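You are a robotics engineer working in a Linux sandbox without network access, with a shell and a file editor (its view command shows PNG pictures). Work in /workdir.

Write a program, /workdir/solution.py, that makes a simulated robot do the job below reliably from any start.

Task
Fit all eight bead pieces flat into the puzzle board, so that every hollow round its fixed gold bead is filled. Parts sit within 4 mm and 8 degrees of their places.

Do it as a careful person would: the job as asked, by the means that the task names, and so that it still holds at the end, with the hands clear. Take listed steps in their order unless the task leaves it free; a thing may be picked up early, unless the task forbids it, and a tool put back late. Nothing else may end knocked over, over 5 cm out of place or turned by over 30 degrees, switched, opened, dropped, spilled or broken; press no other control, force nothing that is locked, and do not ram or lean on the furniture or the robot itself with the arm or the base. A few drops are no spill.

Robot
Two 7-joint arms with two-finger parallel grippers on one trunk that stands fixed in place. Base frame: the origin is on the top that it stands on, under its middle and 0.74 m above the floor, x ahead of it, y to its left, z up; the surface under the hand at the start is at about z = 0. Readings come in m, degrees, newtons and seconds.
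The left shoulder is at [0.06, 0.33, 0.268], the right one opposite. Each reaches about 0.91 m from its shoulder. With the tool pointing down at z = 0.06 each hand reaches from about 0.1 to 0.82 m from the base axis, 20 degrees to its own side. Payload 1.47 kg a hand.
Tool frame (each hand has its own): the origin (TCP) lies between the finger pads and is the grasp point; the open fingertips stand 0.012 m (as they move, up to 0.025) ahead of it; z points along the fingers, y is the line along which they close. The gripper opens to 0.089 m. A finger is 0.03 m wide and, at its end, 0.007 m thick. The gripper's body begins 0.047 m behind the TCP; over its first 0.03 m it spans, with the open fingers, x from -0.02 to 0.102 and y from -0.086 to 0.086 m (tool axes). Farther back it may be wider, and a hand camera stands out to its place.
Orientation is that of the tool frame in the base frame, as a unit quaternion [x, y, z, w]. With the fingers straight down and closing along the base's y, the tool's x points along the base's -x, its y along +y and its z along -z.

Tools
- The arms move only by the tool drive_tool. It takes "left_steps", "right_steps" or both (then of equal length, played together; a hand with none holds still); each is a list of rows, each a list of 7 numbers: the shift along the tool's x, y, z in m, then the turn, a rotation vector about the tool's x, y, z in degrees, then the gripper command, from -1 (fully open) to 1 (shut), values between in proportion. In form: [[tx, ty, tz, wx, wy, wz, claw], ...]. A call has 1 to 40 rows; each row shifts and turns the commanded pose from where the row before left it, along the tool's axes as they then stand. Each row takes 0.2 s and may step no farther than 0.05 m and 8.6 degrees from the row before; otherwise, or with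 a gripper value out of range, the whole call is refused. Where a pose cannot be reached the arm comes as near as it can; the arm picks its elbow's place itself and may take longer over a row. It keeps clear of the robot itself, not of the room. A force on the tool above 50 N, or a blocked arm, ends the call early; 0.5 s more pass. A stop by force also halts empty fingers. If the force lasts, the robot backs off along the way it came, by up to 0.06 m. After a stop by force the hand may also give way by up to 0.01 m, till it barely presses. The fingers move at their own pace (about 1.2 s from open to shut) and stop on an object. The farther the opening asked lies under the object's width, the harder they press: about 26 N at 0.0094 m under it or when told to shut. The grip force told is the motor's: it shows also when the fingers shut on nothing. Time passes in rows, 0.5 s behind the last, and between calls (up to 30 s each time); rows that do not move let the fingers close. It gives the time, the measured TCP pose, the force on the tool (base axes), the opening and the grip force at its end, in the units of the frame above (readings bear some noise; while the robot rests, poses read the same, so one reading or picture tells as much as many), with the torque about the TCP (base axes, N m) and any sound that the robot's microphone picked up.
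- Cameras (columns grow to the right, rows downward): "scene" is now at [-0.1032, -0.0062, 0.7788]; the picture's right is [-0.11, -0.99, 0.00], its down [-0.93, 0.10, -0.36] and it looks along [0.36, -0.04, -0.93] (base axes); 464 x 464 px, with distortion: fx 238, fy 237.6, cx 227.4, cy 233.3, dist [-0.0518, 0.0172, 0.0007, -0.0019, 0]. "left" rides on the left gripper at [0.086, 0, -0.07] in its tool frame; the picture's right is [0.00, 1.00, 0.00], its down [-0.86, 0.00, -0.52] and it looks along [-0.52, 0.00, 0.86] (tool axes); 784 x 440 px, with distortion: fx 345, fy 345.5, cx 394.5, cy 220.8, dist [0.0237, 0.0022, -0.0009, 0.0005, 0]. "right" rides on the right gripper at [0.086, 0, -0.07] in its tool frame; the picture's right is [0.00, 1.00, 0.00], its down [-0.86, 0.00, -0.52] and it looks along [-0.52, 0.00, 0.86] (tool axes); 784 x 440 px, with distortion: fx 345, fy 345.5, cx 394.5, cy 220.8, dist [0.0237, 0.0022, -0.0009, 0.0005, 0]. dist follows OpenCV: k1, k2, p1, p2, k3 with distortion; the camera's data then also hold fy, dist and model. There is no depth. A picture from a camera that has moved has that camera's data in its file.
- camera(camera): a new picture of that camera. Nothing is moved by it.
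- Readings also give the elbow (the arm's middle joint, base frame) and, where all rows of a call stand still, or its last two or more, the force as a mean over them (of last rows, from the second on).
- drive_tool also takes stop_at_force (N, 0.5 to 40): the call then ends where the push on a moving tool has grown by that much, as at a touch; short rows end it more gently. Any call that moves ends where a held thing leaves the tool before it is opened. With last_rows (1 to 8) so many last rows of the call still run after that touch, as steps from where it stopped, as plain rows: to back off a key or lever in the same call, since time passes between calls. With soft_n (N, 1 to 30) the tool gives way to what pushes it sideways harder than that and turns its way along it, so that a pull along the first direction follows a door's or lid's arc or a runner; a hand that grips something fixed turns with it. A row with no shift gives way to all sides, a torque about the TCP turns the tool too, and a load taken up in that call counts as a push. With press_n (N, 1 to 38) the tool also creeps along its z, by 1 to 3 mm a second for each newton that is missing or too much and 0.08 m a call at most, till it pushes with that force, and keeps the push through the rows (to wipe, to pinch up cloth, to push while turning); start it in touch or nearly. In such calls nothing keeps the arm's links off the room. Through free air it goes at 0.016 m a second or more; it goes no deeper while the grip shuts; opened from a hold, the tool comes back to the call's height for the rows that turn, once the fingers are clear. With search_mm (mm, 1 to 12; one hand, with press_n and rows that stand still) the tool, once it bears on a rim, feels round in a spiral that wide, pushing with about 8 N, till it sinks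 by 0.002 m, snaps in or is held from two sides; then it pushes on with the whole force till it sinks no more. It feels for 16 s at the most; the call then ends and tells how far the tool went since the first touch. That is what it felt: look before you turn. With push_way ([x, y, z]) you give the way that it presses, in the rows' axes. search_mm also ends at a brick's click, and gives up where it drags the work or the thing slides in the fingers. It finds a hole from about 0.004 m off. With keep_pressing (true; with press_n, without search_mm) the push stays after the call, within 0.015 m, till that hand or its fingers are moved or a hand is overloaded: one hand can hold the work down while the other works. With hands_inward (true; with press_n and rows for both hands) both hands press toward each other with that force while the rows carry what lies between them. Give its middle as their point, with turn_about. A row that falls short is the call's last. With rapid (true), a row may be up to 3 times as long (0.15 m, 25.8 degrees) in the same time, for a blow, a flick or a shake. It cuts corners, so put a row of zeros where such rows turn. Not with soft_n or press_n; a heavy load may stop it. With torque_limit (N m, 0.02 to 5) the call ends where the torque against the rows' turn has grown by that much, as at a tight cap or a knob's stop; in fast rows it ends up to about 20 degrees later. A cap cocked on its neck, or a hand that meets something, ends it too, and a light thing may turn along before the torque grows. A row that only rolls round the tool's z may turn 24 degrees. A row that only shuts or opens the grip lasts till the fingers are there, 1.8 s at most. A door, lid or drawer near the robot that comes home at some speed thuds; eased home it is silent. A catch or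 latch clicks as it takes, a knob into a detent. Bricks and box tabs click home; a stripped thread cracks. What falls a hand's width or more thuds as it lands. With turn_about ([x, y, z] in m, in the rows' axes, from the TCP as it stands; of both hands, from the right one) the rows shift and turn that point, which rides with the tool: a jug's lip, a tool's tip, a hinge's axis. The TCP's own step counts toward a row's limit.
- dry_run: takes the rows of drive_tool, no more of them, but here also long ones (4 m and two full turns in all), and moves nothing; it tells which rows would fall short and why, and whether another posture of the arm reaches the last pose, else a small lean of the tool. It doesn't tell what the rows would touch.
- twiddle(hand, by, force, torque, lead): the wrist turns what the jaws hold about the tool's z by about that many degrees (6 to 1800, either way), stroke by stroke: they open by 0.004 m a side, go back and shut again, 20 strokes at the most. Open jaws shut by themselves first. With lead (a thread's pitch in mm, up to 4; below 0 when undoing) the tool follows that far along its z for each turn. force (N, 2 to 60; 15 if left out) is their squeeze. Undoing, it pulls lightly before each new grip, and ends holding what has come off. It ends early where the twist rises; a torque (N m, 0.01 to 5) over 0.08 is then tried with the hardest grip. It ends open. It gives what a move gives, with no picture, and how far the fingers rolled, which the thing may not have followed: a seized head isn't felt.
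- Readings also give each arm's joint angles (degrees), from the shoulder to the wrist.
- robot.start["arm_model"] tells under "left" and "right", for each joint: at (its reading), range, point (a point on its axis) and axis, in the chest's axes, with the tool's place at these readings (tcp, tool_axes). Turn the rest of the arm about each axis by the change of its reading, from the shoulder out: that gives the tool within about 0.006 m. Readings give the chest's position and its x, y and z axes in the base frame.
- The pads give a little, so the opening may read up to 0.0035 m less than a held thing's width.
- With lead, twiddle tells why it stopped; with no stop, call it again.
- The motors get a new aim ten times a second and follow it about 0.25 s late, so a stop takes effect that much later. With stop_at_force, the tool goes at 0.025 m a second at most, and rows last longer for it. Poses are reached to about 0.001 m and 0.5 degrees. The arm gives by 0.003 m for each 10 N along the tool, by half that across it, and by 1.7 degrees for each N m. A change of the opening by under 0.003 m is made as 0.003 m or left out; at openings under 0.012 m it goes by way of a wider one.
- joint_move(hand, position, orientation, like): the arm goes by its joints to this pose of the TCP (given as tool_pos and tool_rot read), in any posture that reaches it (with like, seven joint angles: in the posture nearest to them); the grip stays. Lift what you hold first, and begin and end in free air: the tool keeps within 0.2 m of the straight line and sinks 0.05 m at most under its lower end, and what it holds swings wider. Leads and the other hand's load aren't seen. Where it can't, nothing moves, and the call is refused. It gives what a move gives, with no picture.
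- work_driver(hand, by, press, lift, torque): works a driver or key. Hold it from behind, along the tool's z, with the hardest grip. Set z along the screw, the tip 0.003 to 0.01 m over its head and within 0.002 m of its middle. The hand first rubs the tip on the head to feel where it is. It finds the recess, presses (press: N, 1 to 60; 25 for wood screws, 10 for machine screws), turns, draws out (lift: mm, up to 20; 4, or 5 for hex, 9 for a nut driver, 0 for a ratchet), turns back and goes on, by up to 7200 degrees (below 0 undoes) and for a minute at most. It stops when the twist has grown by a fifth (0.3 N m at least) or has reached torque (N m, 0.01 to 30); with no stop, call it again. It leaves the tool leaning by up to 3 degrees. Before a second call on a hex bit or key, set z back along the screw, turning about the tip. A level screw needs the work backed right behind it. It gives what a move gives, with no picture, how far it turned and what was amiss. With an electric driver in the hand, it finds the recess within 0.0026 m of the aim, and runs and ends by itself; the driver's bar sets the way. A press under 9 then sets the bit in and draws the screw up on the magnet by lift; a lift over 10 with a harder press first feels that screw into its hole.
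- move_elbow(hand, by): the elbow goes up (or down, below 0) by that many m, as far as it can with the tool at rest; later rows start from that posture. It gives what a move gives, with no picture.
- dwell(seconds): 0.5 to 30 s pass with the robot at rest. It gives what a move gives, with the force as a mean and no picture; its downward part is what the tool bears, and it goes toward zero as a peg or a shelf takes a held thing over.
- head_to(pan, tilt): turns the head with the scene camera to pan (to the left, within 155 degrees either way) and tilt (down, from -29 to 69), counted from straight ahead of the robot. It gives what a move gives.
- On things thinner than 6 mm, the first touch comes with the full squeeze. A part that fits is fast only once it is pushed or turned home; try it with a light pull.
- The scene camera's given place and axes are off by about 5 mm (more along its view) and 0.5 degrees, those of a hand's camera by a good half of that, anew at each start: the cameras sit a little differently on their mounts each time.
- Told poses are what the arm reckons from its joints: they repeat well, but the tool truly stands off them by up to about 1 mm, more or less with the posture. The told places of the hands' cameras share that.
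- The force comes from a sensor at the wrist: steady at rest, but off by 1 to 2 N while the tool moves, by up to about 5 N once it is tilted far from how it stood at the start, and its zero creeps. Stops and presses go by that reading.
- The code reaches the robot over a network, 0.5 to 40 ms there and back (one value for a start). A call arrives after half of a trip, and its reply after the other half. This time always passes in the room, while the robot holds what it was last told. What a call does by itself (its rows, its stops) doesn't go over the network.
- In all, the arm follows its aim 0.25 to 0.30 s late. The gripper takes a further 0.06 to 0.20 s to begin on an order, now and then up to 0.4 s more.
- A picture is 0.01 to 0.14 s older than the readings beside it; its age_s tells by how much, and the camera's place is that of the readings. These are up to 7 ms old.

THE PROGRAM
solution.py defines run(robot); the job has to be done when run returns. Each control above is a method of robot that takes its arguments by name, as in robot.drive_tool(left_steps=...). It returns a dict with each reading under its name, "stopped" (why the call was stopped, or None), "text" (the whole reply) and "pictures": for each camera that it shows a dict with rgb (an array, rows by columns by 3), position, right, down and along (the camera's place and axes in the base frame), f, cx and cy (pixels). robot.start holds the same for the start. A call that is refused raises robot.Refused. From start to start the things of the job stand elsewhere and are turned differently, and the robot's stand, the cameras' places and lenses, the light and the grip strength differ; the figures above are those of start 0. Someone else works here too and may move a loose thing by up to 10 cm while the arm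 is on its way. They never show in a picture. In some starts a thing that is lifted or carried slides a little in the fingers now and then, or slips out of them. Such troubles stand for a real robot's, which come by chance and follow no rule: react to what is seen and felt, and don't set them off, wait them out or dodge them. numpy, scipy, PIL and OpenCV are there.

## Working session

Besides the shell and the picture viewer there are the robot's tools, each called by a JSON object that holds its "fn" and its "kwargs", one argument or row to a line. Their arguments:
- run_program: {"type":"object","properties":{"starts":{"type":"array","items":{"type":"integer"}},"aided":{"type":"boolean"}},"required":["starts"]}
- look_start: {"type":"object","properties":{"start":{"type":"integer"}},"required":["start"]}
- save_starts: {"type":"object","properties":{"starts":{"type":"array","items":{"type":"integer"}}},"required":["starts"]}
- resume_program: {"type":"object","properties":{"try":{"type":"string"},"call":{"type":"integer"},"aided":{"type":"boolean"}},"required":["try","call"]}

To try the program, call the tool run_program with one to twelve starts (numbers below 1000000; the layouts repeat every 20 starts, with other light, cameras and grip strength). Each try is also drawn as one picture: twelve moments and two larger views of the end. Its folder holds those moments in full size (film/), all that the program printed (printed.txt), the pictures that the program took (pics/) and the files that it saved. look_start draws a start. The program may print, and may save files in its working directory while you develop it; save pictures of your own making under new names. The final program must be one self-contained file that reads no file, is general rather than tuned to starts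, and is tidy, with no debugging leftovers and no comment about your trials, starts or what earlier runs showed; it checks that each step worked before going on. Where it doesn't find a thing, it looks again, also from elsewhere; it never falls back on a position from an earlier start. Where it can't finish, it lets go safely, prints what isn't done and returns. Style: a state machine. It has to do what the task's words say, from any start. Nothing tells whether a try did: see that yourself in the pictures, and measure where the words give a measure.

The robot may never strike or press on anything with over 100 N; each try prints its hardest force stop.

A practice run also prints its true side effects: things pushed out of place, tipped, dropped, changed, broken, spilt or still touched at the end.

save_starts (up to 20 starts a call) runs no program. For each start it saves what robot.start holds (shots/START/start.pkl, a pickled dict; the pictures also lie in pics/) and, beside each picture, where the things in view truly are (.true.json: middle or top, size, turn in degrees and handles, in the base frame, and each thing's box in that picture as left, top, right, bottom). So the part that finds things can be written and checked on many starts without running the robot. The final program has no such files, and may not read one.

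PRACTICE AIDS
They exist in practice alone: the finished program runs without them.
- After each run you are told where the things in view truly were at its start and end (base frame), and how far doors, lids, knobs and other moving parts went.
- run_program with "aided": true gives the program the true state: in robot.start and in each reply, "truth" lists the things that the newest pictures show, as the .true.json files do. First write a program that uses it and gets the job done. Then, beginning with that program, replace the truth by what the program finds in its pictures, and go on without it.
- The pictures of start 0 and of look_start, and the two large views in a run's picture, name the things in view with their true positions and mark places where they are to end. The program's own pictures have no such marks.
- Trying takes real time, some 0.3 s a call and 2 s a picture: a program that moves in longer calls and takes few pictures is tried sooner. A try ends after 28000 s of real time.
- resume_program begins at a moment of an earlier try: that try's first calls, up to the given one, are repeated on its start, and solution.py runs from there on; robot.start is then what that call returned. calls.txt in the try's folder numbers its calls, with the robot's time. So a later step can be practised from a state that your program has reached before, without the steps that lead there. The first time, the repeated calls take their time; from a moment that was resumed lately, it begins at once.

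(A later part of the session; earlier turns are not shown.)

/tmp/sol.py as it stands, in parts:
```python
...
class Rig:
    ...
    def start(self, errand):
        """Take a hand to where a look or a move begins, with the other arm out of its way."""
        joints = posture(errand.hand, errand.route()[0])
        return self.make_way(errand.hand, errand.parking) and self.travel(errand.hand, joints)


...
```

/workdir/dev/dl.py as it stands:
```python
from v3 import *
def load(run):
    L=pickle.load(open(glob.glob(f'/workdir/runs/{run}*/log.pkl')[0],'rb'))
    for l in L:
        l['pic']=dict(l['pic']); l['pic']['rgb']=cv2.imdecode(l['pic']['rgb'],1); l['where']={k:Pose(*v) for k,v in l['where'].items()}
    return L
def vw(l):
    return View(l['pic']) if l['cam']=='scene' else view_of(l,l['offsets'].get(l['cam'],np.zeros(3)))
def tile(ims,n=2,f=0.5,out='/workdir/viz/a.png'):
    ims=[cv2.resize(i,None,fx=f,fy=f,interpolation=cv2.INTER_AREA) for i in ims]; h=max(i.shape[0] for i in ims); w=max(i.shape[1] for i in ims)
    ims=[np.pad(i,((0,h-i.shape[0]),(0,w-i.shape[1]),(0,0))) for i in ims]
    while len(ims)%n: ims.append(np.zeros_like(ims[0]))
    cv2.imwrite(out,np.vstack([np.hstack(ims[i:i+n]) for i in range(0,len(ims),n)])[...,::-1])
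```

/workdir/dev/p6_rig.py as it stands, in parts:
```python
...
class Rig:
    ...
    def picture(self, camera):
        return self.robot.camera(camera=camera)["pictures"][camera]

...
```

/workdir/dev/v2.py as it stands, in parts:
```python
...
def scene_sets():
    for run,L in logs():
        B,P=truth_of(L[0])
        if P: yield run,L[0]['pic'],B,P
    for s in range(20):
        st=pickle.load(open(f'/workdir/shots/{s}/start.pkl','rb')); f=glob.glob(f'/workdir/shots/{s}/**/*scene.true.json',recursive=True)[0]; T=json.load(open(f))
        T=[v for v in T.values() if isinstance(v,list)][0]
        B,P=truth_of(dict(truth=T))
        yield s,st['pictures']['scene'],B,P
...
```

{"fn": "run_program", "kwargs": {
  "starts": [100,102,103,105,107,110,111,112,113,114],
  "aided": true
}}

```text
start 100: the program ran to its end; ended at 617 s after 250 calls; force stops 2, the hardest at 65 N; side effects: none; picture: runs/012_start100/film.png
truly, at the start (base frame, m): puzzle board middle [0.135, -0.174, 0.015], turned -157.0 degrees; bead puzzle piece middle [0.245, -0.416, 0.01], turned -2.0 degrees; bead puzzle piece middle [0.386, 0.332, 0.01], turned 166.0 degrees; bead puzzle piece middle [0.323, -0.132, 0.01], turned -47.0 degrees; bead puzzle piece middle [0.197, 0.021, 0.01], turned 33.0 degrees; bead puzzle piece middle [0.409, 0.012, 0.01], turned -97.0 degrees; bead puzzle piece middle [0.349, -0.267, 0.01], turned 5.0 degrees; bead puzzle piece middle [0.171, -0.355, 0.01], turned -84.0 degrees; bead puzzle piece middle [0.195, 0.261, 0.01], turned -148.0 degrees; stock box middle [0.645, 0.436, 0.075], turned -92.0 degrees; stock box middle [0.645, 0.44, 0.025], turned -85.0 degrees
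truly, at the end (base frame, m): puzzle board middle [0.135, -0.175, 0.015], turned -157.0 degrees; bead puzzle piece middle [0.175, -0.191, 0.02], turned -157.0 degrees; bead puzzle piece middle [0.123, -0.225, 0.02], turned -157.0 degrees; bead puzzle piece middle [0.168, -0.172, 0.02], turned -157.0 degrees; bead puzzle piece middle [0.111, -0.197, 0.02], turned -158.0 degrees; bead puzzle piece middle [0.122, -0.168, 0.02], turned -67.0 degrees; bead puzzle piece middle [0.157, -0.121, 0.02], turned -157.0 degrees; bead puzzle piece middle [0.171, -0.355, 0.01], turned -84.0 degrees; bead puzzle piece middle [0.082, -0.152, 0.02], turned -158.0 degrees
    STOPPED stopped (left hand): the force on the tool passed its limit at 50 N (the readings are from after the stop); the commanded pose is now the measured one [0.0888, 0.0888]
    0s #0 SURVEY[cpu 15.2] missing []
   40s #5 CALIBRATE l board p145 (90,) [-0.4 -0.4 -5.8]
   54s #8 INSPECT l board p145 (90,) board (0.1359 -0.1741 0.0000 y22.3 t0.0) seated 0 loose-on [] missing []
   63s #9 CALIBRATE[cpu 3.2] r black p145 w40 f0.0 RELOC(0.3400 0.0600 0.0100 y-0.0 t0.0) [ 3.1  1.5 -7.9]
   80s #12 APPROACH[cpu 3.1] r black p145 w40 f0.0 RELOC(0.3400 0.0600 0.0100 y-0.0 t0.0) pi ca SET_DOWN
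  114s #16 APPROACH l black p110 w41 f0.0  pi ca in ch ok
  144s #22 APPROACH l blue p110 w61 f0.5  pi ca in ch ok
  171s #28 APPROACH l purple p110 w34 f1.0  pi ca in ch ok
  198s #34 APPROACH[cpu 26.7] r red p30 w61 f5.7 RELOC(0.3400 -0.0400 0.0100 y-0.0 t0.0)[cpu 2.6] pi ca SET_DOWN
  258s #38 APPROACH[cpu 25.8] l red p145 w61 f0.5  pi ca in ch ok
  314s #44 APPROACH[cpu 31.2] l orange p145 w61 f4.3  (0.3808 0.3293 0.0100 y165.2 t0.0)
  348s #45 APPROACH[cpu 32.5] l orange p145 w61 f4.3  (0.3807 0.3292 0.0100 y165.2 t0.0)
  379s #46 APPROACH[cpu 35.2] l orange p145 w40 f6.3  (0.3807 0.3287 0.0100 y165.3 t0.0)
  413s #47 APPROACH[cpu 36.0] l orange p145 w20 f8.4  pi ca in ch ok
  467s #53 APPROACH[cpu 24.9] l green p110 w40 f0.5  pi ca in ch ok
    STOPPED stopped (left hand): the force on the tool passed its limit at 65 N (the readings are from after the stop); the commanded pose is now the measured one [0.0888, 0.0888]
  525s #59 APPROACH[cpu 25.8] l white p145 w61 f1.0  pi ca in ch ok
Not done: these pieces are not seen seated in the board: pink
  580s #65 FINISH[cpu 29.6] end 617s

start 102: the program ran to its end; ended at 588 s after 226 calls; force stops 0; side effects: none; picture: runs/012_start102/film.png
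truly, at the start (base frame, m): puzzle board middle [0.192, -0.127, 0.015], turned 63.0 degrees; bead puzzle piece middle [0.234, 0.166, 0.01], turned -167.0 degrees; bead puzzle piece middle [0.525, 0.159, 0.01], turned 157.0 degrees; bead puzzle piece middle [0.173, -0.293, 0.01], turned -122.0 degrees; bead puzzle piece middle [0.352, 0.307, 0.01], turned 165.0 degrees; bead puzzle piece middle [0.341, 0.051, 0.01], turned 159.0 degrees; bead puzzle piece middle [0.429, -0.013, 0.01], turned 82.0 degrees; bead puzzle piece middle [0.573, -0.17, 0.01], turned -158.0 degrees; bead puzzle piece middle [0.393, 0.183, 0.01], turned -78.0 degrees; stock box middle [0.695, 0.536, 0.075], turned -92.0 degrees; stock jar middle [0.698, -0.4, 0.055], turned 130.0 degrees; stock box middle [0.695, 0.54, 0.025], turned -85.0 degrees
truly, at the end (base frame, m): puzzle board middle [0.192, -0.127, 0.015], turned 63.0 degrees; bead puzzle piece middle [0.151, -0.14, 0.02], turned 64.0 degrees; bead puzzle piece middle [0.17, -0.081, 0.02], turned 62.0 degrees; bead puzzle piece middle [0.173, -0.293, 0.01], turned -122.0 degrees; bead puzzle piece middle [0.197, -0.095, 0.02], turned 62.0 degrees; bead puzzle piece middle [0.205, -0.123, 0.02], turned 62.0 degrees; bead puzzle piece middle [0.209, -0.182, 0.02], turned 63.0 degrees; bead puzzle piece middle [0.223, -0.155, 0.02], turned -117.0 degrees; bead puzzle piece middle [0.247, -0.109, 0.02], turned 63.0 degrees
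    0s #0 SURVEY[cpu 3.8] missing []
    5s #1 CALIBRATE l board p30 (0,) [-3.3  0.8 -1.4]
   20s #4 INSPECT l board p70 (0,) board (0.1910 -0.1270 0.0000 y62.5 t0.0) seated 0 loose-on [] missing []
   22s #5 APPROACH l black p70 w40 f0.0  pi ca in ch ok
   49s #11 APPROACH l blue p145 w61 f0.5  (0.1684 -0.2912 0.0100 y-122.5 t0.0)
   59s #12 APPROACH[cpu 2.7] l blue p145 w61 f3.2 RELOC(0.3600 -0.0400 0.0100 y-0.0 t0.0) (0.1687 -0.2925 0.0102 y-122.3 t0.0)
    REFUSED it found no way there; nothing moved
    REFUSED it found no way there; nothing moved
    REFUSED it found no way there; nothing moved
    REFUSED it found no way there; nothing moved
   68s #13 APPROACH[cpu 3.9] l blue p145 w20 f7.4 RELOC(0.3600 -0.0400 0.0100 y-0.0 t0.0) (0.1687 -0.2925 0.0102 y-122.3 t0.0)
    REFUSED it found no way there; nothing moved
    REFUSED it found no way there; nothing moved
    REFUSED it found no way there; nothing moved
    REFUSED it found no way there; nothing moved
   78s #13 APPROACH[cpu 4.7] l blue p145 w20 f7.4 RELOC(0.3600 -0.0400 0.0100 y-0.0 t0.0) (0.1687 -0.2925 0.0102 y-122.3 t0.0)
   86s #13 APPROACH[cpu 19.5] l blue p145 w61 f3.2  (0.1688 -0.2916 0.0101 y-122.3 t0.0)
  108s #14 APPROACH[cpu 3.6] l blue p145 w61 f5.1 RELOC(0.3600 -0.0400 0.0100 y180.0 t0.0) (0.1696 -0.2904 0.0101 y-122.3 t0.0)
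    REFUSED it found no way there; nothing moved
    REFUSED it found no way there; nothing moved
    REFUSED it found no way there; nothing moved
    REFUSED it found no way there; nothing moved
  119s #15 APPROACH[cpu 18.7] l blue p145 w20 f7.4  (0.1696 -0.2904 0.0101 y-122.3 t0.0)
    REFUSED it found no way there; nothing moved
    REFUSED it found no way there; nothing moved
    REFUSED it found no way there; nothing moved
    REFUSED it found no way there; nothing moved
  153s #15 APPROACH[cpu 19.4] l blue p145 w20 f7.4  (0.1696 -0.2904 0.0101 y-122.3 t0.0)
  175s #15 APPROACH[cpu 36.0] l purple p145 w40 f0.5  pi ca in ch ok
  230s #22 CALIBRATE[cpu 37.3] r pink p30 w40 f0.5  [-3.9 -0.8  1.8]
  275s #25 APPROACH[cpu 36.9] r pink p30 w40 f0.5  pi ca in ch ok
  328s #31 APPROACH[cpu 41.6] l red p110 w20 f0.0  pi ca in ch ok
  387s #37 APPROACH[cpu 41.9] l orange p110 w34 f1.0  pi ca in ch ok
  445s #43 APPROACH[cpu 37.4] l green p110 w40 f0.5  pi ca in ch ok
  498s #49 APPROACH[cpu 38.9] l white p110 w49 f1.0  pi ca in ch ok
Not done: these pieces are not seen seated in the board: blue
  551s #55 FINISH[cpu 37.7] end 588s

start 103: the program ran to its end; ended at 300 s after 230 calls; force stops 0; side effects: none; picture: runs/012_start103/film.png
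truly, at the start (base frame, m): puzzle board middle [0.224, 0.059, 0.015], turned 107.0 degrees; bead puzzle piece middle [0.253, -0.132, 0.01], turned 74.0 degrees; bead puzzle piece middle [0.494, 0.368, 0.01], turned 154.0 degrees; bead puzzle piece middle [0.113, -0.207, 0.01], turned 162.0 degrees; bead puzzle piece middle [0.25, 0.222, 0.01], turned 127.0 degrees; bead puzzle piece middle [0.49, 0.265, 0.01], turned 141.0 degrees; bead puzzle piece middle [0.509, -0.245, 0.01], turned 94.0 degrees; bead puzzle piece middle [0.399, -0.01, 0.01], turned -87.0 degrees; bead puzzle piece middle [0.469, 0.124, 0.01], turned -172.0 degrees
truly, at the end (base frame, m): puzzle board middle [0.224, 0.059, 0.015], turned 107.0 degrees; bead puzzle piece middle [0.203, 0.02, 0.02], turned 107.0 degrees; bead puzzle piece middle [0.176, 0.076, 0.02], turned 107.0 degrees; bead puzzle piece middle [0.223, 0.026, 0.02], turned 106.0 degrees; bead puzzle piece middle [0.205, 0.085, 0.02], turned 107.0 degrees; bead puzzle piece middle [0.23, 0.071, 0.02], turned 108.0 degrees; bead puzzle piece middle [0.275, 0.032, 0.02], turned 108.0 degrees; bead puzzle piece middle [0.266, 0.061, 0.02], turned 107.0 degrees; bead puzzle piece middle [0.251, 0.11, 0.02], turned -163.0 degrees
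    0s #0 SURVEY[cpu 3.4] missing []
    5s #1 CALIBRATE l board p30 (0,) [ 2.7 -2.3 -5.6]
   17s #4 INSPECT l board p30 (0,) board (0.2236 0.0573 0.0000 y16.9 t0.0) seated 0 loose-on [] missing []
   19s #5 APPROACH l black p30 w40 f0.0  pi ca in ch ok
   44s #11 APPROACH l blue p145 w34 f1.0 [cpu 3.5] pi ca in ch ok
   78s #17 CALIBRATE r purple p30 w41 f0.5  [-0.1  2.9  3. ]
   95s #20 APPROACH r purple p30 w41 f0.5  pi ca in ch ok
  119s #27 APPROACH r pink p30 w40 f0.5  pi ca in ch ok
  148s #33 APPROACH r red p30 w61 f0.5  pi ca in ca in ca in ch ok
  183s #47 APPROACH l orange p30 w34 f1.0  pi ca in ch ok
  212s #53 APPROACH r green p110 w40 f0.5  pi ca in ch ok
  242s #59 APPROACH l white p30 w49 f1.0  pi ca in ch ok
  272s #65 INSPECT l board p30 (-30,)[cpu 6.4] board (0.2226 0.0573 0.0000 y16.9 t0.0) seated 7 loose-on [('black', '(0.2491 0.1024 0.0277 y16.2 t1.7)')] missing []
  275s #66 PRESS l black p30 (0,)
  294s #66 INSPECT l board p30 (30,) board (0.2241 0.0573 0.0000 y16.8 t0.0) seated 8 loose-on [] missing []
Done: all eight pieces are seated in the board.
  296s #67 FINISH end 300s

start 105: the program ran to its end; ended at 319 s after 229 calls; force stops 0; side effects: none; picture: runs/012_start105/film.png
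truly, at the start (base frame, m): puzzle board middle [0.32, -0.098, 0.015], turned 8.0 degrees; bead puzzle piece middle [0.467, 0.184, 0.01], turned 94.0 degrees; bead puzzle piece middle [0.278, -0.242, 0.01], turned -163.0 degrees; bead puzzle piece middle [0.267, 0.108, 0.01], turned 147.0 degrees; bead puzzle piece middle [0.522, -0.204, 0.01], turned 151.0 degrees; bead puzzle piece middle [0.295, 0.28, 0.01], turned 131.0 degrees; bead puzzle piece middle [0.16, 0.038, 0.01], turned -5.0 degrees; bead puzzle piece middle [0.161, -0.233, 0.01], turned -88.0 degrees
truly, at the end (base frame, m): puzzle board middle [0.319, -0.098, 0.015], turned 8.0 degrees; bead puzzle piece middle [0.284, -0.073, 0.02], turned 8.0 degrees; bead puzzle piece middle [0.344, -0.053, 0.02], turned 9.0 degrees; bead puzzle piece middle [0.287, -0.093, 0.02], turned 8.0 degrees; bead puzzle piece middle [0.349, -0.084, 0.02], turned 8.0 degrees; bead puzzle piece middle [0.331, -0.107, 0.02], turned -81.0 degrees; bead puzzle piece middle [0.285, -0.145, 0.02], turned 10.0 degrees; bead puzzle piece middle [0.316, -0.14, 0.02], turned 9.0 degrees; bead puzzle piece middle [0.366, -0.133, 0.02], turned 8.0 degrees
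    0s #0 SURVEY[cpu 15.0] missing []
   30s #5 CALIBRATE r board p30 (0,) [-0.2  2.6 -0.2]
   42s #8 INSPECT r board p30 (0,) board (0.3190 -0.0988 0.0000 y7.5 t0.0) seated 0 loose-on [] missing []
   44s #9 CALIBRATE l black p145 w40 f0.0  [ 1.3  1.3 -0.5]
   56s #12 APPROACH l black p145 w40 f0.0  pi ca in ch ok
   91s #18 APPROACH l blue p145 w40 f0.5  pi ca in ch ok
  118s #24 APPROACH r purple p110 w41 f0.5  pi ca in ch ok
  152s #30 APPROACH r pink p110 w40 f0.5  pi ca in ch ok
  176s #36 APPROACH r red p110 w61 f0.5  pi ca in ch ok
  201s #42 APPROACH r orange p110 w20 f0.0  pi ca in ch ok
  230s #48 APPROACH r green p110 w40 f0.5  pi ca in ch ok
  257s #54 APPROACH r white p110 w61 f5.1 RELOC(0.3600 0.0400 0.0100 y90.0 t0.0) pi ca SET_DOWN
  287s #58 APPROACH r white p110 w61 f1.0  pi ca in ch ok
  309s #64 INSPECT r board p110 (-30,) board (0.3191 -0.0989 0.0000 y8.0 t0.0) seated 8 loose-on [] missing []
Done: all eight pieces are seated in the board.
  313s #65 FINISH end 319s

start 107: the program ran to its end; ended at 312 s after 222 calls; force stops 0; side effects: none; picture: runs/012_start107/film.png
truly, at the start (base frame, m): puzzle board middle [0.273, 0.134, 0.015], turned -66.0 degrees; bead puzzle piece middle [0.167, -0.202, 0.01], turned 150.0 degrees; bead puzzle piece middle [0.435, 0.207, 0.01], turned -1.0 degrees; bead puzzle piece middle [0.301, -0.117, 0.01], turned -68.0 degrees; bead puzzle piece middle [0.459, 0.043, 0.01], turned -147.0 degrees; bead puzzle piece middle [0.594, 0.177, 0.01], turned 28.0 degrees; bead puzzle piece middle [0.506, -0.179, 0.01], turned -128.0 degrees; bead puzzle piece middle [0.328, -0.252, 0.01], turned 118.0 degrees; stock box middle [0.695, 0.536, 0.075], turned -92.0 degrees
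truly, at the end (base frame, m): puzzle board middle [0.273, 0.134, 0.015], turned -66.0 degrees; bead puzzle piece middle [0.288, 0.175, 0.02], turned -65.0 degrees; bead puzzle piece middle [0.323, 0.124, 0.02], turned -65.0 degrees; bead puzzle piece middle [0.27, 0.167, 0.02], turned -65.0 degrees; bead puzzle piece middle [0.296, 0.111, 0.02], turned -66.0 degrees; bead puzzle piece middle [0.267, 0.121, 0.02], turned 25.0 degrees; bead puzzle piece middle [0.219, 0.154, 0.02], turned -65.0 degrees; bead puzzle piece middle [0.231, 0.126, 0.02], turned 115.0 degrees; bead puzzle piece middle [0.253, 0.08, 0.02], turned -65.0 degrees
    0s #0 SURVEY[cpu 6.8] missing []
   11s #2 CALIBRATE l board p30 (0,) [-2.3 -0.  -0.8]
   22s #5 INSPECT l board p30 (0,) board (0.2733 0.1353 0.0000 y24.8 t0.0) seated 0 loose-on [] missing []
   24s #6 CALIBRATE[cpu 4.1] r black p145 w49 f3.2 RELOC(0.3800 0.0000 0.0100 y-0.0 t0.0) [-0.4  2.1 -1.8]
   43s #9 APPROACH[cpu 4.1] r black p145 w49 f3.2 RELOC(0.3800 0.0000 0.0100 y-0.0 t0.0) pi ca SET_DOWN
   82s #13 APPROACH r black p145 w41 f0.0  pi ca in ch ok
  107s #19 APPROACH r blue p145 w61 f0.5  pi ca in ch ok
  132s #25 APPROACH r purple p145 w41 f0.5  pi ca in ch ok
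  157s #31 APPROACH r pink p145 w40 f0.5  pi ca in ch ok
  185s #37 APPROACH l red p145 w61 f0.5 [cpu 3.1] pi ca in ch ok
  226s #43 APPROACH l orange p145 w20 f0.0  pi ca in ch ok
  252s #49 APPROACH l green p145 w41 f0.5  pi ca in ch ok
  277s #55 APPROACH l white p145 w49 f1.0  pi ca in ch ok
  302s #61 INSPECT l board p145 (-30,) board (0.2730 0.1354 0.0000 y24.7 t0.0) seated 8 loose-on [] missing []
Done: all eight pieces are seated in the board.
  305s #62 FINISH end 312s

start 110: the program ran to its end; ended at 287 s after 190 calls; force stops 0; side effects: none; picture: runs/012_start110/film.png
truly, at the start (base frame, m): puzzle board middle [0.276, -0.024, 0.015], turned -88.0 degrees; bead puzzle piece middle [0.127, -0.095, 0.01], turned 68.0 degrees; bead puzzle piece middle [0.342, 0.289, 0.01], turned -116.0 degrees; bead puzzle piece middle [0.279, -0.426, 0.01], turned -103.0 degrees; bead puzzle piece middle [0.315, 0.144, 0.01], turned -52.0 degrees; bead puzzle piece middle [0.171, 0.216, 0.01], turned -149.0 degrees; bead puzzle piece middle [0.475, -0.005, 0.01], turned 112.0 degrees; bead puzzle piece middle [0.317, -0.249, 0.01], turned 125.0 degrees; bead puzzle piece middle [0.422, 0.171, 0.01], turned 12.0 degrees; stock box middle [0.645, 0.486, 0.075], turned -92.0 degrees
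truly, at the end (base frame, m): puzzle board middle [0.276, -0.024, 0.015], turned -88.0 degrees; bead puzzle piece middle [0.305, 0.008, 0.02], turned -87.0 degrees; bead puzzle piece middle [0.318, -0.053, 0.02], turned -88.0 degrees; bead puzzle piece middle [0.279, -0.426, 0.01], turned -103.0 degrees; bead puzzle piece middle [0.287, -0.055, 0.02], turned -88.0 degrees; bead puzzle piece middle [0.266, -0.035, 0.02], turned -177.0 degrees; bead puzzle piece middle [0.234, 0.016, 0.02], turned -89.0 degrees; bead puzzle piece middle [0.235, -0.014, 0.02], turned -88.0 degrees; bead puzzle piece middle [0.235, -0.066, 0.02], turned -178.0 degrees
    0s #0 SURVEY[cpu 17.7] missing []
   34s #6 CALIBRATE r board p30 (0,) [ 3.6  2.4 -6.4]
   45s #9 INSPECT r board p30 (0,) board (0.2764 -0.0249 0.0000 y1.6 t0.0) seated 0 loose-on [] missing []
   47s #10 APPROACH r black p30 w40 f0.0  pi ca in ch ok
   74s #16 APPROACH[cpu 4.9] r purple p30 w40 f0.5  pi ca in ch ok
  107s #22 APPROACH[cpu 3.6] r pink p30 w40 f0.5  pi ca in ch ok
  138s #28 CALIBRATE[cpu 3.1] l red p70 w20 f0.0  [-3.6 -2.5  0. ]
  153s #31 APPROACH[cpu 3.4] l red p70 w20 f0.0  pi ca in ch ok
  187s #37 APPROACH[cpu 4.0] l orange p70 w20 f0.0  pi ca in ch ok
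  215s #43 APPROACH[cpu 2.9] l green p70 w40 f0.5  pi ca in ch ok
  241s #49 APPROACH[cpu 4.7] r white p145 w49 f1.0  pi ca in ch ok
Not done: these pieces are not seen seated in the board: blue
  276s #55 FINISH[cpu 4.9] end 287s

start 111: the program ran to its end; ended at 288 s after 214 calls; force stops 0; side effects: none; picture: runs/012_start111/film.png
truly, at the start (base frame, m): puzzle board middle [0.334, 0.022, 0.015], turned -178.0 degrees; bead puzzle piece middle [0.122, 0.114, 0.01], turned -4.0 degrees; bead puzzle piece middle [0.42, 0.304, 0.01], turned 42.0 degrees; bead puzzle piece middle [0.325, -0.125, 0.01], turned -82.0 degrees; bead puzzle piece middle [0.191, 0.282, 0.01], turned -62.0 degrees; bead puzzle piece middle [0.355, 0.189, 0.01], turned -145.0 degrees; bead puzzle piece middle [0.285, -0.275, 0.01], turned 65.0 degrees; bead puzzle piece middle [0.475, 0.134, 0.01], turned -107.0 degrees; bead puzzle piece middle [0.212, -0.042, 0.01], turned 54.0 degrees; stock jar middle [0.698, -0.35, 0.055], turned 130.0 degrees; stock box middle [0.695, 0.586, 0.075], turned -92.0 degrees
truly, at the end (base frame, m): puzzle board middle [0.334, 0.022, 0.015], turned -178.0 degrees; bead puzzle piece middle [0.366, -0.007, 0.02], turned -177.0 degrees; bead puzzle piece middle [0.305, -0.02, 0.02], turned -177.0 degrees; bead puzzle piece middle [0.365, 0.013, 0.02], turned -178.0 degrees; bead puzzle piece middle [0.304, 0.011, 0.02], turned -178.0 degrees; bead puzzle piece middle [0.324, 0.032, 0.02], turned -178.0 degrees; bead puzzle piece middle [0.373, 0.065, 0.02], turned -178.0 degrees; bead puzzle piece middle [0.343, 0.064, 0.02], turned -178.0 degrees; bead puzzle piece middle [0.292, 0.062, 0.02], turned 93.0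 degrees
    0s #0 SURVEY[cpu 2.8] missing []
    4s #1 CALIBRATE l board p30 (0,) [-0.4 -2.8 -2.8]
   18s #4 INSPECT l board p30 (0,) board (0.3342 0.0228 0.0000 y1.8 t0.0) seated 0 loose-on [] missing []
   20s #5 APPROACH l black p30 w40 f0.0  pi ca in ch ok
   42s #11 APPROACH l blue p30 w41 f0.5  pi ca in ch ok
   68s #17 APPROACH l purple p110 w41 f0.5  pi ca in ch ok
  101s #23 APPROACH l pink p110 w40 f0.5  pi ca in ch ok
  128s #29 CALIBRATE r red p110 w61 f0.5  [ 4.1 -4.6 -7.9]
  143s #32 APPROACH r red p110 w61 f0.5  pi ca in ch ok
  175s #38 APPROACH l orange p30 w20 f0.0  pi ca in ch ok
  206s #44 APPROACH r green p145 w40 f0.5  pi ca in ch ok
  242s #50 APPROACH r white p145 w49 f1.0  pi ca in ch ok
  265s #56 INSPECT r board p145 (0,) board (0.3347 0.0208 0.0000 y1.9 t0.0) seated 7 loose-on [('black', '(0.2892 0.0604 0.0161 y92.9 t2.9)')] missing []
  267s #57 PRESS r black p145 (0,)
  279s #57 INSPECT r board p145 (-30,) board (0.3344 0.0216 0.0000 y2.0 t0.0) seated 8 loose-on [] missing []
Done: all eight pieces are seated in the board.
  280s #58 FINISH end 288s

start 112: the program ran to its end; ended at 296 s after 222 calls; force stops 0; side effects: none; picture: runs/012_start112/film.png
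truly, at the start (base frame, m): puzzle board middle [0.405, 0.048, 0.015], turned -80.0 degrees; bead puzzle piece middle [0.105, 0.081, 0.01], turned -50.0 degrees; bead puzzle piece middle [0.196, -0.019, 0.01], turned 52.0 degrees; bead puzzle piece middle [0.267, -0.187, 0.01], turned -15.0 degrees; bead puzzle piece middle [0.243, 0.078, 0.01], turned -176.0 degrees; bead puzzle piece middle [0.287, 0.216, 0.01], turned 57.0 degrees; bead puzzle piece middle [0.054, -0.126, 0.01], turned 156.0 degrees; bead puzzle piece middle [0.354, -0.226, 0.01], turned -81.0 degrees; bead puzzle piece middle [0.089, 0.224, 0.01], turned -137.0 degrees; stock box middle [0.595, 0.486, 0.075], turned -92.0 degrees; stock box middle [0.595, 0.49, 0.025], turned -85.0 degrees
truly, at the end (base frame, m): puzzle board middle [0.405, 0.049, 0.015], turned -79.0 degrees; bead puzzle piece middle [0.43, 0.084, 0.02], turned -79.0 degrees; bead puzzle piece middle [0.451, 0.026, 0.02], turned -79.0 degrees; bead puzzle piece middle [0.409, 0.08, 0.02], turned -80.0 degrees; bead puzzle piece middle [0.421, 0.02, 0.02], turned -79.0 degrees; bead puzzle piece middle [0.397, 0.036, 0.02], turned 101.0 degrees; bead puzzle piece middle [0.357, 0.082, 0.02], turned -79.0 degrees; bead puzzle piece middle [0.363, 0.052, 0.02], turned -80.0 degrees; bead puzzle piece middle [0.373, 0.001, 0.02], turned -80.0 degrees
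    0s #0 SURVEY[cpu 3.4] missing []
    6s #1 CALIBRATE l board p30 (0,) [ 3.6 -2.7 -3.3]
   18s #4 INSPECT l board p30 (0,) board (0.4058 0.0498 0.0000 y10.9 t0.0) seated 0 loose-on [] missing []
   20s #5 CALIBRATE[cpu 6.8] r black p110 w40 f5.3 RELOC(0.2800 -0.0200 0.0100 y90.0 t0.0) [-0.8  4.5 -1.3]
   41s #8 APPROACH[cpu 6.0] r black p110 w40 f5.3 RELOC(0.2800 -0.0200 0.0100 y90.0 t0.0)[cpu 3.2] pi ca SET_DOWN
   82s #12 APPROACH r black p110 w41 f0.0  pi ca in ch NOT SEATED
  104s #18 INSPECT r board p110 (0,) board (0.4054 0.0482 0.0000 y10.3 t0.0) seated 1 loose-on [] missing []
  107s #19 APPROACH r blue p110 w61 f0.5  pi ca in ch ok
  131s #25 APPROACH l purple p70 w41 f0.5  pi ca in ch ok
  163s #31 APPROACH l pink p70 w40 f0.5  pi ca in ch ok
  187s #37 APPROACH l red p70 w61 f0.5  pi ca in ch ok
  215s #43 APPROACH l orange p70 w20 f0.0  pi ca in ch ok
  241s #49 APPROACH l green p70 w41 f0.5  pi ca in ch ok
  265s #55 APPROACH l white p70 w49 f1.0  pi ca in ch ok
  288s #61 INSPECT l board p70 (-30,) board (0.4052 0.0512 0.0000 y11.3 t0.0) seated 8 loose-on [] missing []
Done: all eight pieces are seated in the board.
  291s #62 FINISH end 296s

start 113: the program ran to its end; ended at 309 s after 230 calls; force stops 2, the hardest at 57 N; side effects: none; picture: runs/012_start113/film.png
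truly, at the start (base frame, m): puzzle board middle [0.296, 0.048, 0.015], turned -3.0 degrees; bead puzzle piece middle [0.536, 0.151, 0.01], turned 68.0 degrees; bead puzzle piece middle [0.278, -0.141, 0.01], turned 121.0 degrees; bead puzzle piece middle [0.396, 0.356, 0.01], turned 12.0 degrees; bead puzzle piece middle [0.43, 0.176, 0.01], turned -47.0 degrees; bead puzzle piece middle [0.173, -0.281, 0.01], turned 170.0 degrees; bead puzzle piece middle [0.41, -0.073, 0.01], turned -54.0 degrees; bead puzzle piece middle [0.25, 0.202, 0.01], turned -6.0 degrees; bead puzzle piece middle [0.567, -0.153, 0.01], turned 171.0 degrees
truly, at the end (base frame, m): puzzle board middle [0.296, 0.047, 0.015], turned -2.0 degrees; bead puzzle piece middle [0.266, 0.079, 0.02], turned -2.0 degrees; bead puzzle piece middle [0.328, 0.087, 0.02], turned -2.0 degrees; bead puzzle piece middle [0.265, 0.059, 0.02], turned -2.0 degrees; bead puzzle piece middle [0.327, 0.057, 0.02], turned -2.0 degrees; bead puzzle piece middle [0.306, 0.036, 0.02], turned -4.0 degrees; bead puzzle piece middle [0.254, 0.008, 0.02], turned -2.0 degrees; bead puzzle piece middle [0.284, 0.007, 0.02], turned -2.0 degrees; bead puzzle piece middle [0.335, 0.005, 0.02], turned -92.0 degrees
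    0s #0 SURVEY[cpu 3.2] missing []
    5s #1 CALIBRATE l board p30 (0,) [ 2.3 -1.9  0. ]
   17s #4 INSPECT l board p30 (0,) board (0.2968 0.0494 0.0000 y87.2 t0.0) seated 0 loose-on [] missing []
   20s #5 APPROACH l black p30 w40 f0.0  pi ca in ch ok
   46s #12 APPROACH l blue p30 w40 f0.5  pi ca in ch ok
   74s #18 APPROACH l purple p30 w41 f0.5  pi ca in ch ok
   97s #24 CALIBRATE r pink p30 w40 f0.5  [ 2.8 -2.4 -5.5]
  112s #27 APPROACH r pink p30 w40 f0.5  pi ca in ch ok
  136s #33 APPROACH r red p30 w61 f0.5  pi ca in ch ok
  163s #39 APPROACH r orange p30 w20 f0.0  pi ca in ch ok
  193s #45 APPROACH r green p30 w41 f0.5  pi ca in ch ok
    STOPPED stopped (right hand): the force on the tool passed its limit at 50 N (the readings are from after the stop); the commanded pose is now the measured one [0.0888, 0.0883]
    STOPPED stopped (right hand): the arm was blocked; the commanded pose is now the measured one [0.0888, 0.0883]
    STOPPED stopped (right hand): the force on the tool passed its limit at 57 N (the readings are from after the stop); the commanded pose is now the measured one [0.0888, 0.0827]
    STOPPED stopped (right hand): the arm was blocked (forearm on something outside); the commanded pose is now the measured one [0.0888, 0.0827]
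  217s #51 APPROACH[cpu 4.3] l white p145 w61 f3.2 RELOC(0.3400 -0.1000 0.0100 y-0.0 t0.0) (0.1700 -0.2820 0.0100 y78.0 t0.0)
    STOPPED stopped (right hand): the arm was blocked (forearm on something outside); the commanded pose is now the measured one [0.0888, 0.0827]
    STOPPED stopped (right hand): the arm was blocked (forearm on something outside); the commanded pose is now the measured one [0.0888, 0.0827]
    STOPPED stopped (right hand): the arm was blocked; the commanded pose is now the measured one [0.0888, 0.0827]
    STOPPED stopped (right hand): the arm was blocked (forearm on something outside); the commanded pose is now the measured one [0.0888, 0.0827]
  238s #51 APPROACH[cpu 4.9] l white p110 w61 f3.2 RELOC(0.3400 -0.1000 0.0100 y-0.0 t0.0) (0.1700 -0.2820 0.0100 y78.0 t0.0)
  248s #51 APPROACH[cpu 5.0] r white p30 w61 f5.1 RELOC(0.3400 -0.1000 0.0100 y90.0 t0.0) pi ca SET_DOWN
  276s #55 APPROACH r white p30 w61 f1.0  pi ca in ch ok
  302s #61 INSPECT r board p30 (0,) board (0.2962 0.0484 0.0000 y87.4 t0.0) seated 8 loose-on [] missing []
Done: all eight pieces are seated in the board.
  304s #62 FINISH end 309s

start 114: the program ran to its end; ended at 981 s after 304 calls; force stops 31, the hardest at 91 N; side effects: none; picture: runs/012_start114/film.png
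truly, at the start (base frame, m): puzzle board middle [0.237, -0.07, 0.015], turned 79.0 degrees; bead puzzle piece middle [0.19, 0.084, 0.01], turned -68.0 degrees; bead puzzle piece middle [0.16, -0.252, 0.01], turned 85.0 degrees; bead puzzle piece middle [0.292, 0.169, 0.01], turned 32.0 degrees; bead puzzle piece middle [0.46, -0.164, 0.01], turned 131.0 degrees; bead puzzle piece middle [0.071, -0.149, 0.01], turned -156.0 degrees; bead puzzle piece middle [0.003, 0.224, 0.01], turned -129.0 degrees; bead puzzle piece middle [0.102, -0.012, 0.01], turned -171.0 degrees; bead puzzle piece middle [0.295, -0.203, 0.01], turned 77.0 degrees
truly, at the end (base frame, m): puzzle board middle [0.237, -0.07, 0.015], turned 79.0 degrees; bead puzzle piece middle [0.201, -0.095, 0.02], turned 79.0 degrees; bead puzzle piece middle [0.202, -0.033, 0.02], turned 79.0 degrees; bead puzzle piece middle [0.221, -0.098, 0.02], turned 78.0 degrees; bead puzzle piece middle [0.234, -0.038, 0.02], turned 80.0 degrees; bead puzzle piece middle [0.25, -0.062, 0.02], turned 168.0 degrees; bead puzzle piece middle [0.269, -0.117, 0.02], turned 79.0 degrees; bead puzzle piece middle [0.102, -0.012, 0.01], turned -171.0 degrees; bead puzzle piece middle [0.285, -0.038, 0.02], turned -100.0 degrees
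ED stopped (right hand): the arm was blocked; the commanded pose is now the measured one [0.0887, 0.0887]
    STOPPED stopped (right hand): the arm was blocked; the commanded pose is now the measured one [0.0887, 0.0887]
  534s #34 APPROACH[cpu 57.0] l orange p145 w20 f4.3 RELOC(0.3800 -0.0400 0.0100 y90.0 t0.0) (0.1580 -0.2460 0.0100 y84.0 t0.0)
    STOPPED stopped (right hand): the arm was blocked; the commanded pose is now the measured one [0.0887, 0.0887]
    STOPPED stopped (right hand): the force on the tool passed its limit at 50 N (the readings are from after the stop); the commanded pose is now the measured one [0.0887, 0.0887]
    STOPPED stopped (right hand): the arm was blocked; the commanded pose is now the measured one [0.0887, 0.0887]
    STOPPED stopped (right hand): the arm was blocked; the commanded pose is now the measured one [0.0887, 0.0887]
  573s #34 APPROACH[cpu 50.5] l orange p145 w20 f4.3 RELOC(0.3800 -0.0400 0.0100 y90.0 t0.0) (0.1580 -0.2460 0.0100 y84.0 t0.0)
  612s #34 CALIBRATE[cpu 50.8] r orange p30 w61 f6.1 RELOC(0.3800 -0.0400 0.0100 y90.0 t0.0) [2.1 1.4 1.9]
  652s #37 APPROACH[cpu 49.3] r orange p30 w61 f6.1 RELOC(0.3800 -0.0400 0.0100 y90.0 t0.0) (0.1565 -0.2459 0.0101 y85.3 t0.0)
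  684s #38 APPROACH[cpu 51.6] r orange p30 w61 f6.2 RELOC(0.3800 -0.0400 0.0100 y90.0 t0.0) (0.1567 -0.2461 0.0100 y85.3 t0.0)
  715s #39 APPROACH[cpu 49.0] l orange p145 w40 f6.3 RELOC(0.3800 -0.0400 0.0100 y90.0 t0.0) pi ca SET_DOWN
  776s #43 APPROACH[cpu 46.3] l orange p145 w20 f0.0  pi ca in ch ok
  828s #49 APPROACH[cpu 50.2] l green p145 w40 f0.5  pi ca in ch ok
  884s #55 APPROACH[cpu 48.8] l white p110 w49 f1.0  pi ca in ch ok
    STOPPED stopped (right hand): the force on the tool passed its limit at 91 N (the readings are from after the stop); the commanded pose is now the measured one [0.0887, 0.0887]
    STOPPED stopped (right hand): the force on the tool passed its limit at 65 N (the readings are from after the stop); the commanded pose is now the measured one [0.0887, 0.0887]
    STOPPED stopped (right hand): the force on the tool passed its limit at 61 N (the readings are from after the stop); the commanded pose is now the measured one [0.0887, 0.0892]
    STOPPED stopped (right hand): the force on the tool passed its limit at 57 N (the readings are from after the stop); the commanded pose is now the measured one [0.0887, 0.0887]
Not done: these pieces are not seen seated in the board: pink
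  943s #61 FINISH[cpu 48.5] end 981s
```

```bash
cd /workdir; cut -c1-170 runs/012_start114/printed.txt | head -60; ls runs/012_start113/film; sed -n '165,200p' runs/012_start113/calls.txt | tr '\n' ';'
```

```text
    0s #0 SURVEY[cpu 5.3] missing []
   10s #2 CALIBRATE l board p30 (0,) [ 0.3  2.9 -0.4]
   21s #5 INSPECT l board p30 (0,) board (0.2388 -0.0676 0.0000 y79.0 t0.0) seated 0 loose-on [] missing []
   23s #6 APPROACH l black p30 w40 f0.0  pi ca in ch ok
   52s #12 APPROACH l blue p30 w40 f0.5  pi ca in ch ok
   78s #18 APPROACH[cpu 14.1] l purple p30 w49 f6.1 RELOC(0.2600 0.1400 0.0100 y-0.0 t0.0)[cpu 3.3] pi ca SET_DOWN
  124s #22 APPROACH l purple p30 w41 f0.5  pi ca in ch ok
  151s #28 APPROACH[cpu 54.1] l red p30 w61 f0.5  pi ca in ch ok
    STOPPED stopped (right hand): the force on the tool passed its limit at 50 N (the readings are from after the stop); the commanded pose is now the measured one [0.088
    STOPPED stopped (right hand): the force on the tool passed its limit at 50 N (the readings are from after the stop); the commanded pose is now the measured one [0.088
    STOPPED stopped (right hand): the force on the tool passed its limit at 50 N (the readings are from after the stop); the commanded pose is now the measured one [0.088
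    STOPPED stopped (right hand): the force on the tool passed its limit at 50 N (the readings are from after the stop); the commanded pose is now the measured one [0.088
  208s #34 APPROACH[cpu 56.9] l orange p110 w20 f4.3 RELOC(0.3800 -0.0400 0.0100 y-0.0 t0.0) (0.1580 -0.2460 0.0100 y84.0 t0.0)
    STOPPED stopped (right hand): the arm was blocked; the commanded pose is now the measured one [0.0887, 0.0887]
    STOPPED stopped (right hand): the force on the tool passed its limit at 72 N (the readings are from after the stop); the commanded pose is now the measured one [0.088
    STOPPED stopped (right hand): the force on the tool passed its limit at 50 N (the readings are from after the stop); the commanded pose is now the measured one [0.088
    STOPPED stopped (right hand): the force on the tool passed its limit at 50 N (the readings are from after the stop); the commanded pose is now the measured one [0.088
  254s #34 APPROACH[cpu 54.5] l orange p110 w20 f4.3 RELOC(0.3800 -0.0400 0.0100 y-0.0 t0.0) (0.1580 -0.2460 0.0100 y84.0 t0.0)
    STOPPED stopped (right hand): the arm was blocked (hand on something outside); the commanded pose is now the measured one [0.0887, 0.0887]
    STOPPED stopped (right hand): the arm was blocked; the commanded pose is now the measured one [0.0887, 0.0887]
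    STOPPED stopped (right hand): the force on the tool passed its limit at 54 N (the readings are from after the stop); the commanded pose is now the measured one [0.088
    STOPPED stopped (right hand): the force on the tool passed its limit at 50 N (the readings are from after the stop); the commanded pose is now the measured one [0.088
  295s #34 APPROACH[cpu 56.3] l orange p145 w61 f4.3 RELOC(0.3800 -0.0400 0.0100 y-0.0 t0.0) (0.1580 -0.2460 0.0100 y84.0 t0.0)
    STOPPED stopped (right hand): the arm was blocked; the commanded pose is now the measured one [0.0887, 0.0887]
    STOPPED stopped (right hand): the arm was blocked; the commanded pose is now the measured one [0.0887, 0.0887]
    STOPPED stopped (right hand): the force on the tool passed its limit at 50 N (the readings are from after the stop); the commanded pose is now the measured one [0.088
    STOPPED stopped (right hand): the force on the tool passed its limit at 50 N (the readings are from after the stop); the commanded pose is now the measured one [0.088
  335s #34 APPROACH[cpu 60.9] l orange p145 w61 f4.3 RELOC(0.3800 -0.0400 0.0100 y-0.0 t0.0) (0.1580 -0.2460 0.0100 y84.0 t0.0)
    STOPPED stopped (right hand): the arm was blocked; the commanded pose is now the measured one [0.0887, 0.0887]
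    STOPPED stopped (right hand): the force on the tool passed its limit at 50 N (the readings are from after the stop); the commanded pose is now the measured one [0.088
    STOPPED stopped (right hand): the force on the tool passed its limit at 50 N (the readings are from after the stop); the commanded pose is now the measured one [0.088
    STOPPED stopped (right hand): the arm was blocked; the commanded pose is now the measured one [0.0887, 0.0887]
  374s #34 APPROACH[cpu 53.4] l orange p145 w40 f4.1 RELOC(0.3800 -0.0400 0.0100 y-0.0 t0.0) (0.1580 -0.2460 0.0100 y84.0 t0.0)
    STOPPED stopped (right hand): the arm was blocked; the commanded pose is now the measured one [0.0887, 0.0887]
    STOPPED stopped (right hand): the force on the tool passed its limit at 50 N (the readings are from after the stop); the commanded pose is now the measured one [0.088
    STOPPED stopped (right hand): the force on the tool passed its limit at 50 N (the readings are from after the stop); the commanded pose is now the measured one [0.088
    STOPPED stopped (right hand): the force on the tool passed its limit at 50 N (the readings are from after the stop); the commanded pose is now the measured one [0.088
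  413s #34 APPROACH[cpu 55.0] l orange p110 w40 f6.3 RELOC(0.3800 -0.0400 0.0100 y-0.0 t0.0) (0.1580 -0.2460 0.0100 y84.0 t0.0)
    STOPPED stopped (right hand): the force on the tool passed its limit at 51 N (the readings are from after the stop); the commanded pose is now the measured one [0.088
    STOPPED stopped (right hand): the force on the tool passed its limit at 50 N (the readings are from after the stop); the commanded pose is now the measured one [0.088
    STOPPED stopped (right hand): the force on the tool passed its limit at 50 N (the readings are from after the stop); the commanded pose is now the measured one [0.088
    STOPPED stopped (right hand): the force on the tool passed its limit at 50 N (the readings are from after the stop); the commanded pose is now the measured one [0.088
  454s #34 APPROACH[cpu 53.7] l orange p110 w61 f4.3 RELOC(0.3800 -0.0400 0.0100 y180.0 t0.0) (0.1580 -0.2460 0.0100 y84.0 t0.0)
    STOPPED stopped (right hand): the force on the tool passed its limit at 50 N (the readings are from after the stop); the commanded pose is now the measured one [0.088
    STOPPED stopped (right hand): the force on the tool passed its limit at 50 N (the readings are from after the stop); the commanded pose is now the measured one [0.088
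    STOPPED stopped (right hand): the force on the tool passed its limit at 50 N (the readings are from after the stop); the commanded pose is now the measured one [0.088
    STOPPED stopped (right hand): the force on the tool passed its limit at 50 N (the readings are from after the stop); the commanded pose is now the measured one [0.088
  494s #34 APPROACH[cpu 52.9] l orange p110 w61 f4.3 RELOC(0.3800 -0.0400 0.0100 y180.0 t0.0) (0.1580 -0.2460 0.0100 y84.0 t0.0)
    STOPPED stopped (right hand): the force on the tool passed its limit at 55 N (the readings are from after the stop); the commanded pose is now the measured one [0.088
    STOPPED stopped (right hand): the force on the tool passed its limit at 50 N (the readings are from after the stop); the commanded pose is now the measured one [0.088
    STOPPED stopped (right hand): the arm was blocked; the commanded pose is now the measured one [0.0887, 0.0887]
    STOPPED stopped (right hand): the arm was blocked; the commanded pose is now the measured one [0.0887, 0.0887]
  534s #34 APPROACH[cpu 57.0] l orange p145 w20 f4.3 RELOC(0.3800 -0.0400 0.0100 y90.0 t0.0) (0.1580 -0.2460 0.0100 y84.0 t0.0)
    STOPPED stopped (right hand): the arm was blocked; the commanded pose is now the measured one [0.0887, 0.0887]
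    STOPPED stopped (right hand): the force on the tool passed its limit at 50 N (the readings are from after the stop); the commanded pose is now the measured one [0.088
    STOPPED stopped (right hand): the arm was blocked; the commanded pose is now the measured one [0.0887, 0.0887]
    STOPPED stopped (right hand): the arm was blocked; the commanded pose is now the measured one [0.0887, 0.0887]
  573s #34 APPROACH[cpu 50.5] l orange p145 w20 f4.3 RELOC(0.3800 -0.0400 0.0100 y90.0 t0.0) (0.1580 -0.2460 0.0100 y84.0 t0.0)
  612s #34 CALIBRATE[cpu 50.8] r orange p30 w61 f6.1 RELOC(0.3800 -0.0400 0.0100 y90.0 t0.0) [2.1 1.4 1.9]
  652s #37 APPROACH[cpu 49.3] r orange p30 w61 f6.1 RELOC(0.3800 -0.0400 0.0100 y90.0 t0.0) (0.1565 -0.2459 0.0101 y85.3 t0.0)
00_0s.png
01_11s.png
02_37s.png
03_59s.png
04_77s.png
05_101s.png
06_119s.png
07_150s.png
08_183s.png
09_217s.png
10_272s.png
11_309s.png
165 206.1 s camera;166 208.0 s drive_tool;167 208.0 s camera;168 209.8 s drive_tool;169 209.8 s camera;170 210.6 s drive_tool;171 213.4 s drive_tool;172 214.3 s drive_tool;173 215.3 s drive_tool;174 216.6 s drive_tool;175 216.7 s camera;176 222.2 s drive_tool;177 225.8 s joint_move;178 226.6 s joint_move;179 229.3 s joint_move;180 232.2 s joint_move;181 235.0 s joint_move;182 237.5 s joint_move;183 243.4 s joint_move;184 244.3 s joint_move;185 245.1 s joint_move;186 246.0 s joint_move;187 246.8 s joint_move;188 247.7 s joint_move;189 254.6 s joint_move;190 254.7 s camera;191 254.8 s dry_run;192 255.8 s drive_tool;193 255.8 s camera;194 256.6 s drive_tool;195 257.8 s drive_tool;196 260.9 s drive_tool;197 262.8 s drive_tool;198 264.0 s drive_tool;199 264.0 s camera;200 266.4 s drive_tool;
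```

View /workdir/runs/012_start114/film.png

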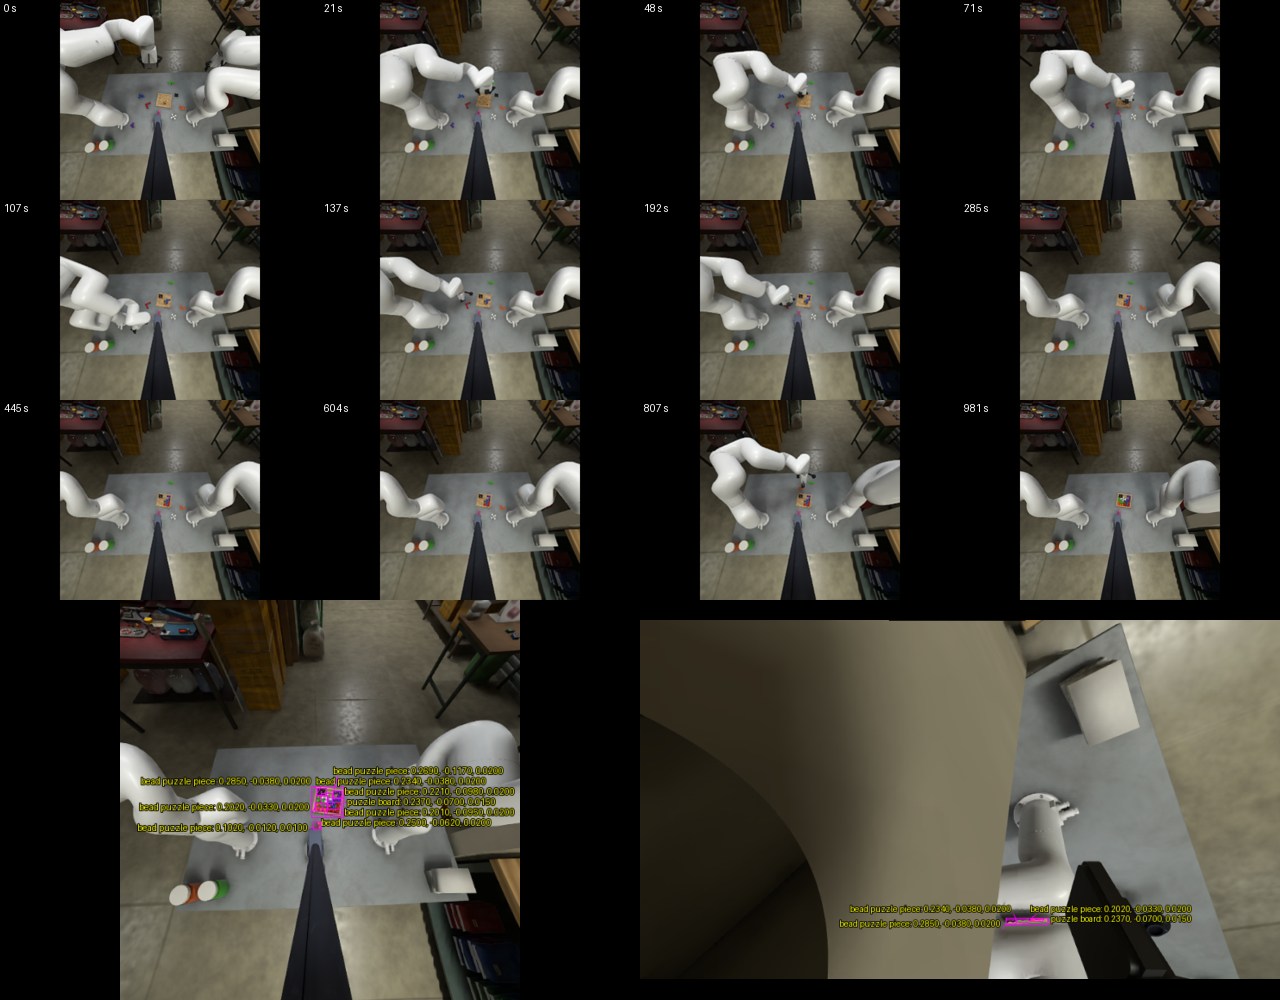

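```bash
cd /workdir/dev; cat > a4.py <<'EOF'
from dl import *
ims=[]
for s in range(20):
    st=pickle.load(open(f'/workdir/shots/{s}/start.pkl','rb')); im=st['pictures']['scene']['rgb'].copy()
    im=np.uint8(255*(im/255.)**0.7); cv2.putText(im,str(s),(5,25),0,1,(255,255,0),2); ims.append(im)
tile(ims[:12],4,1.0); tile(ims[12:],4,1.0,'/workdir/viz/b.png')
EOF
python a4.py
```

```text
(no output)
```

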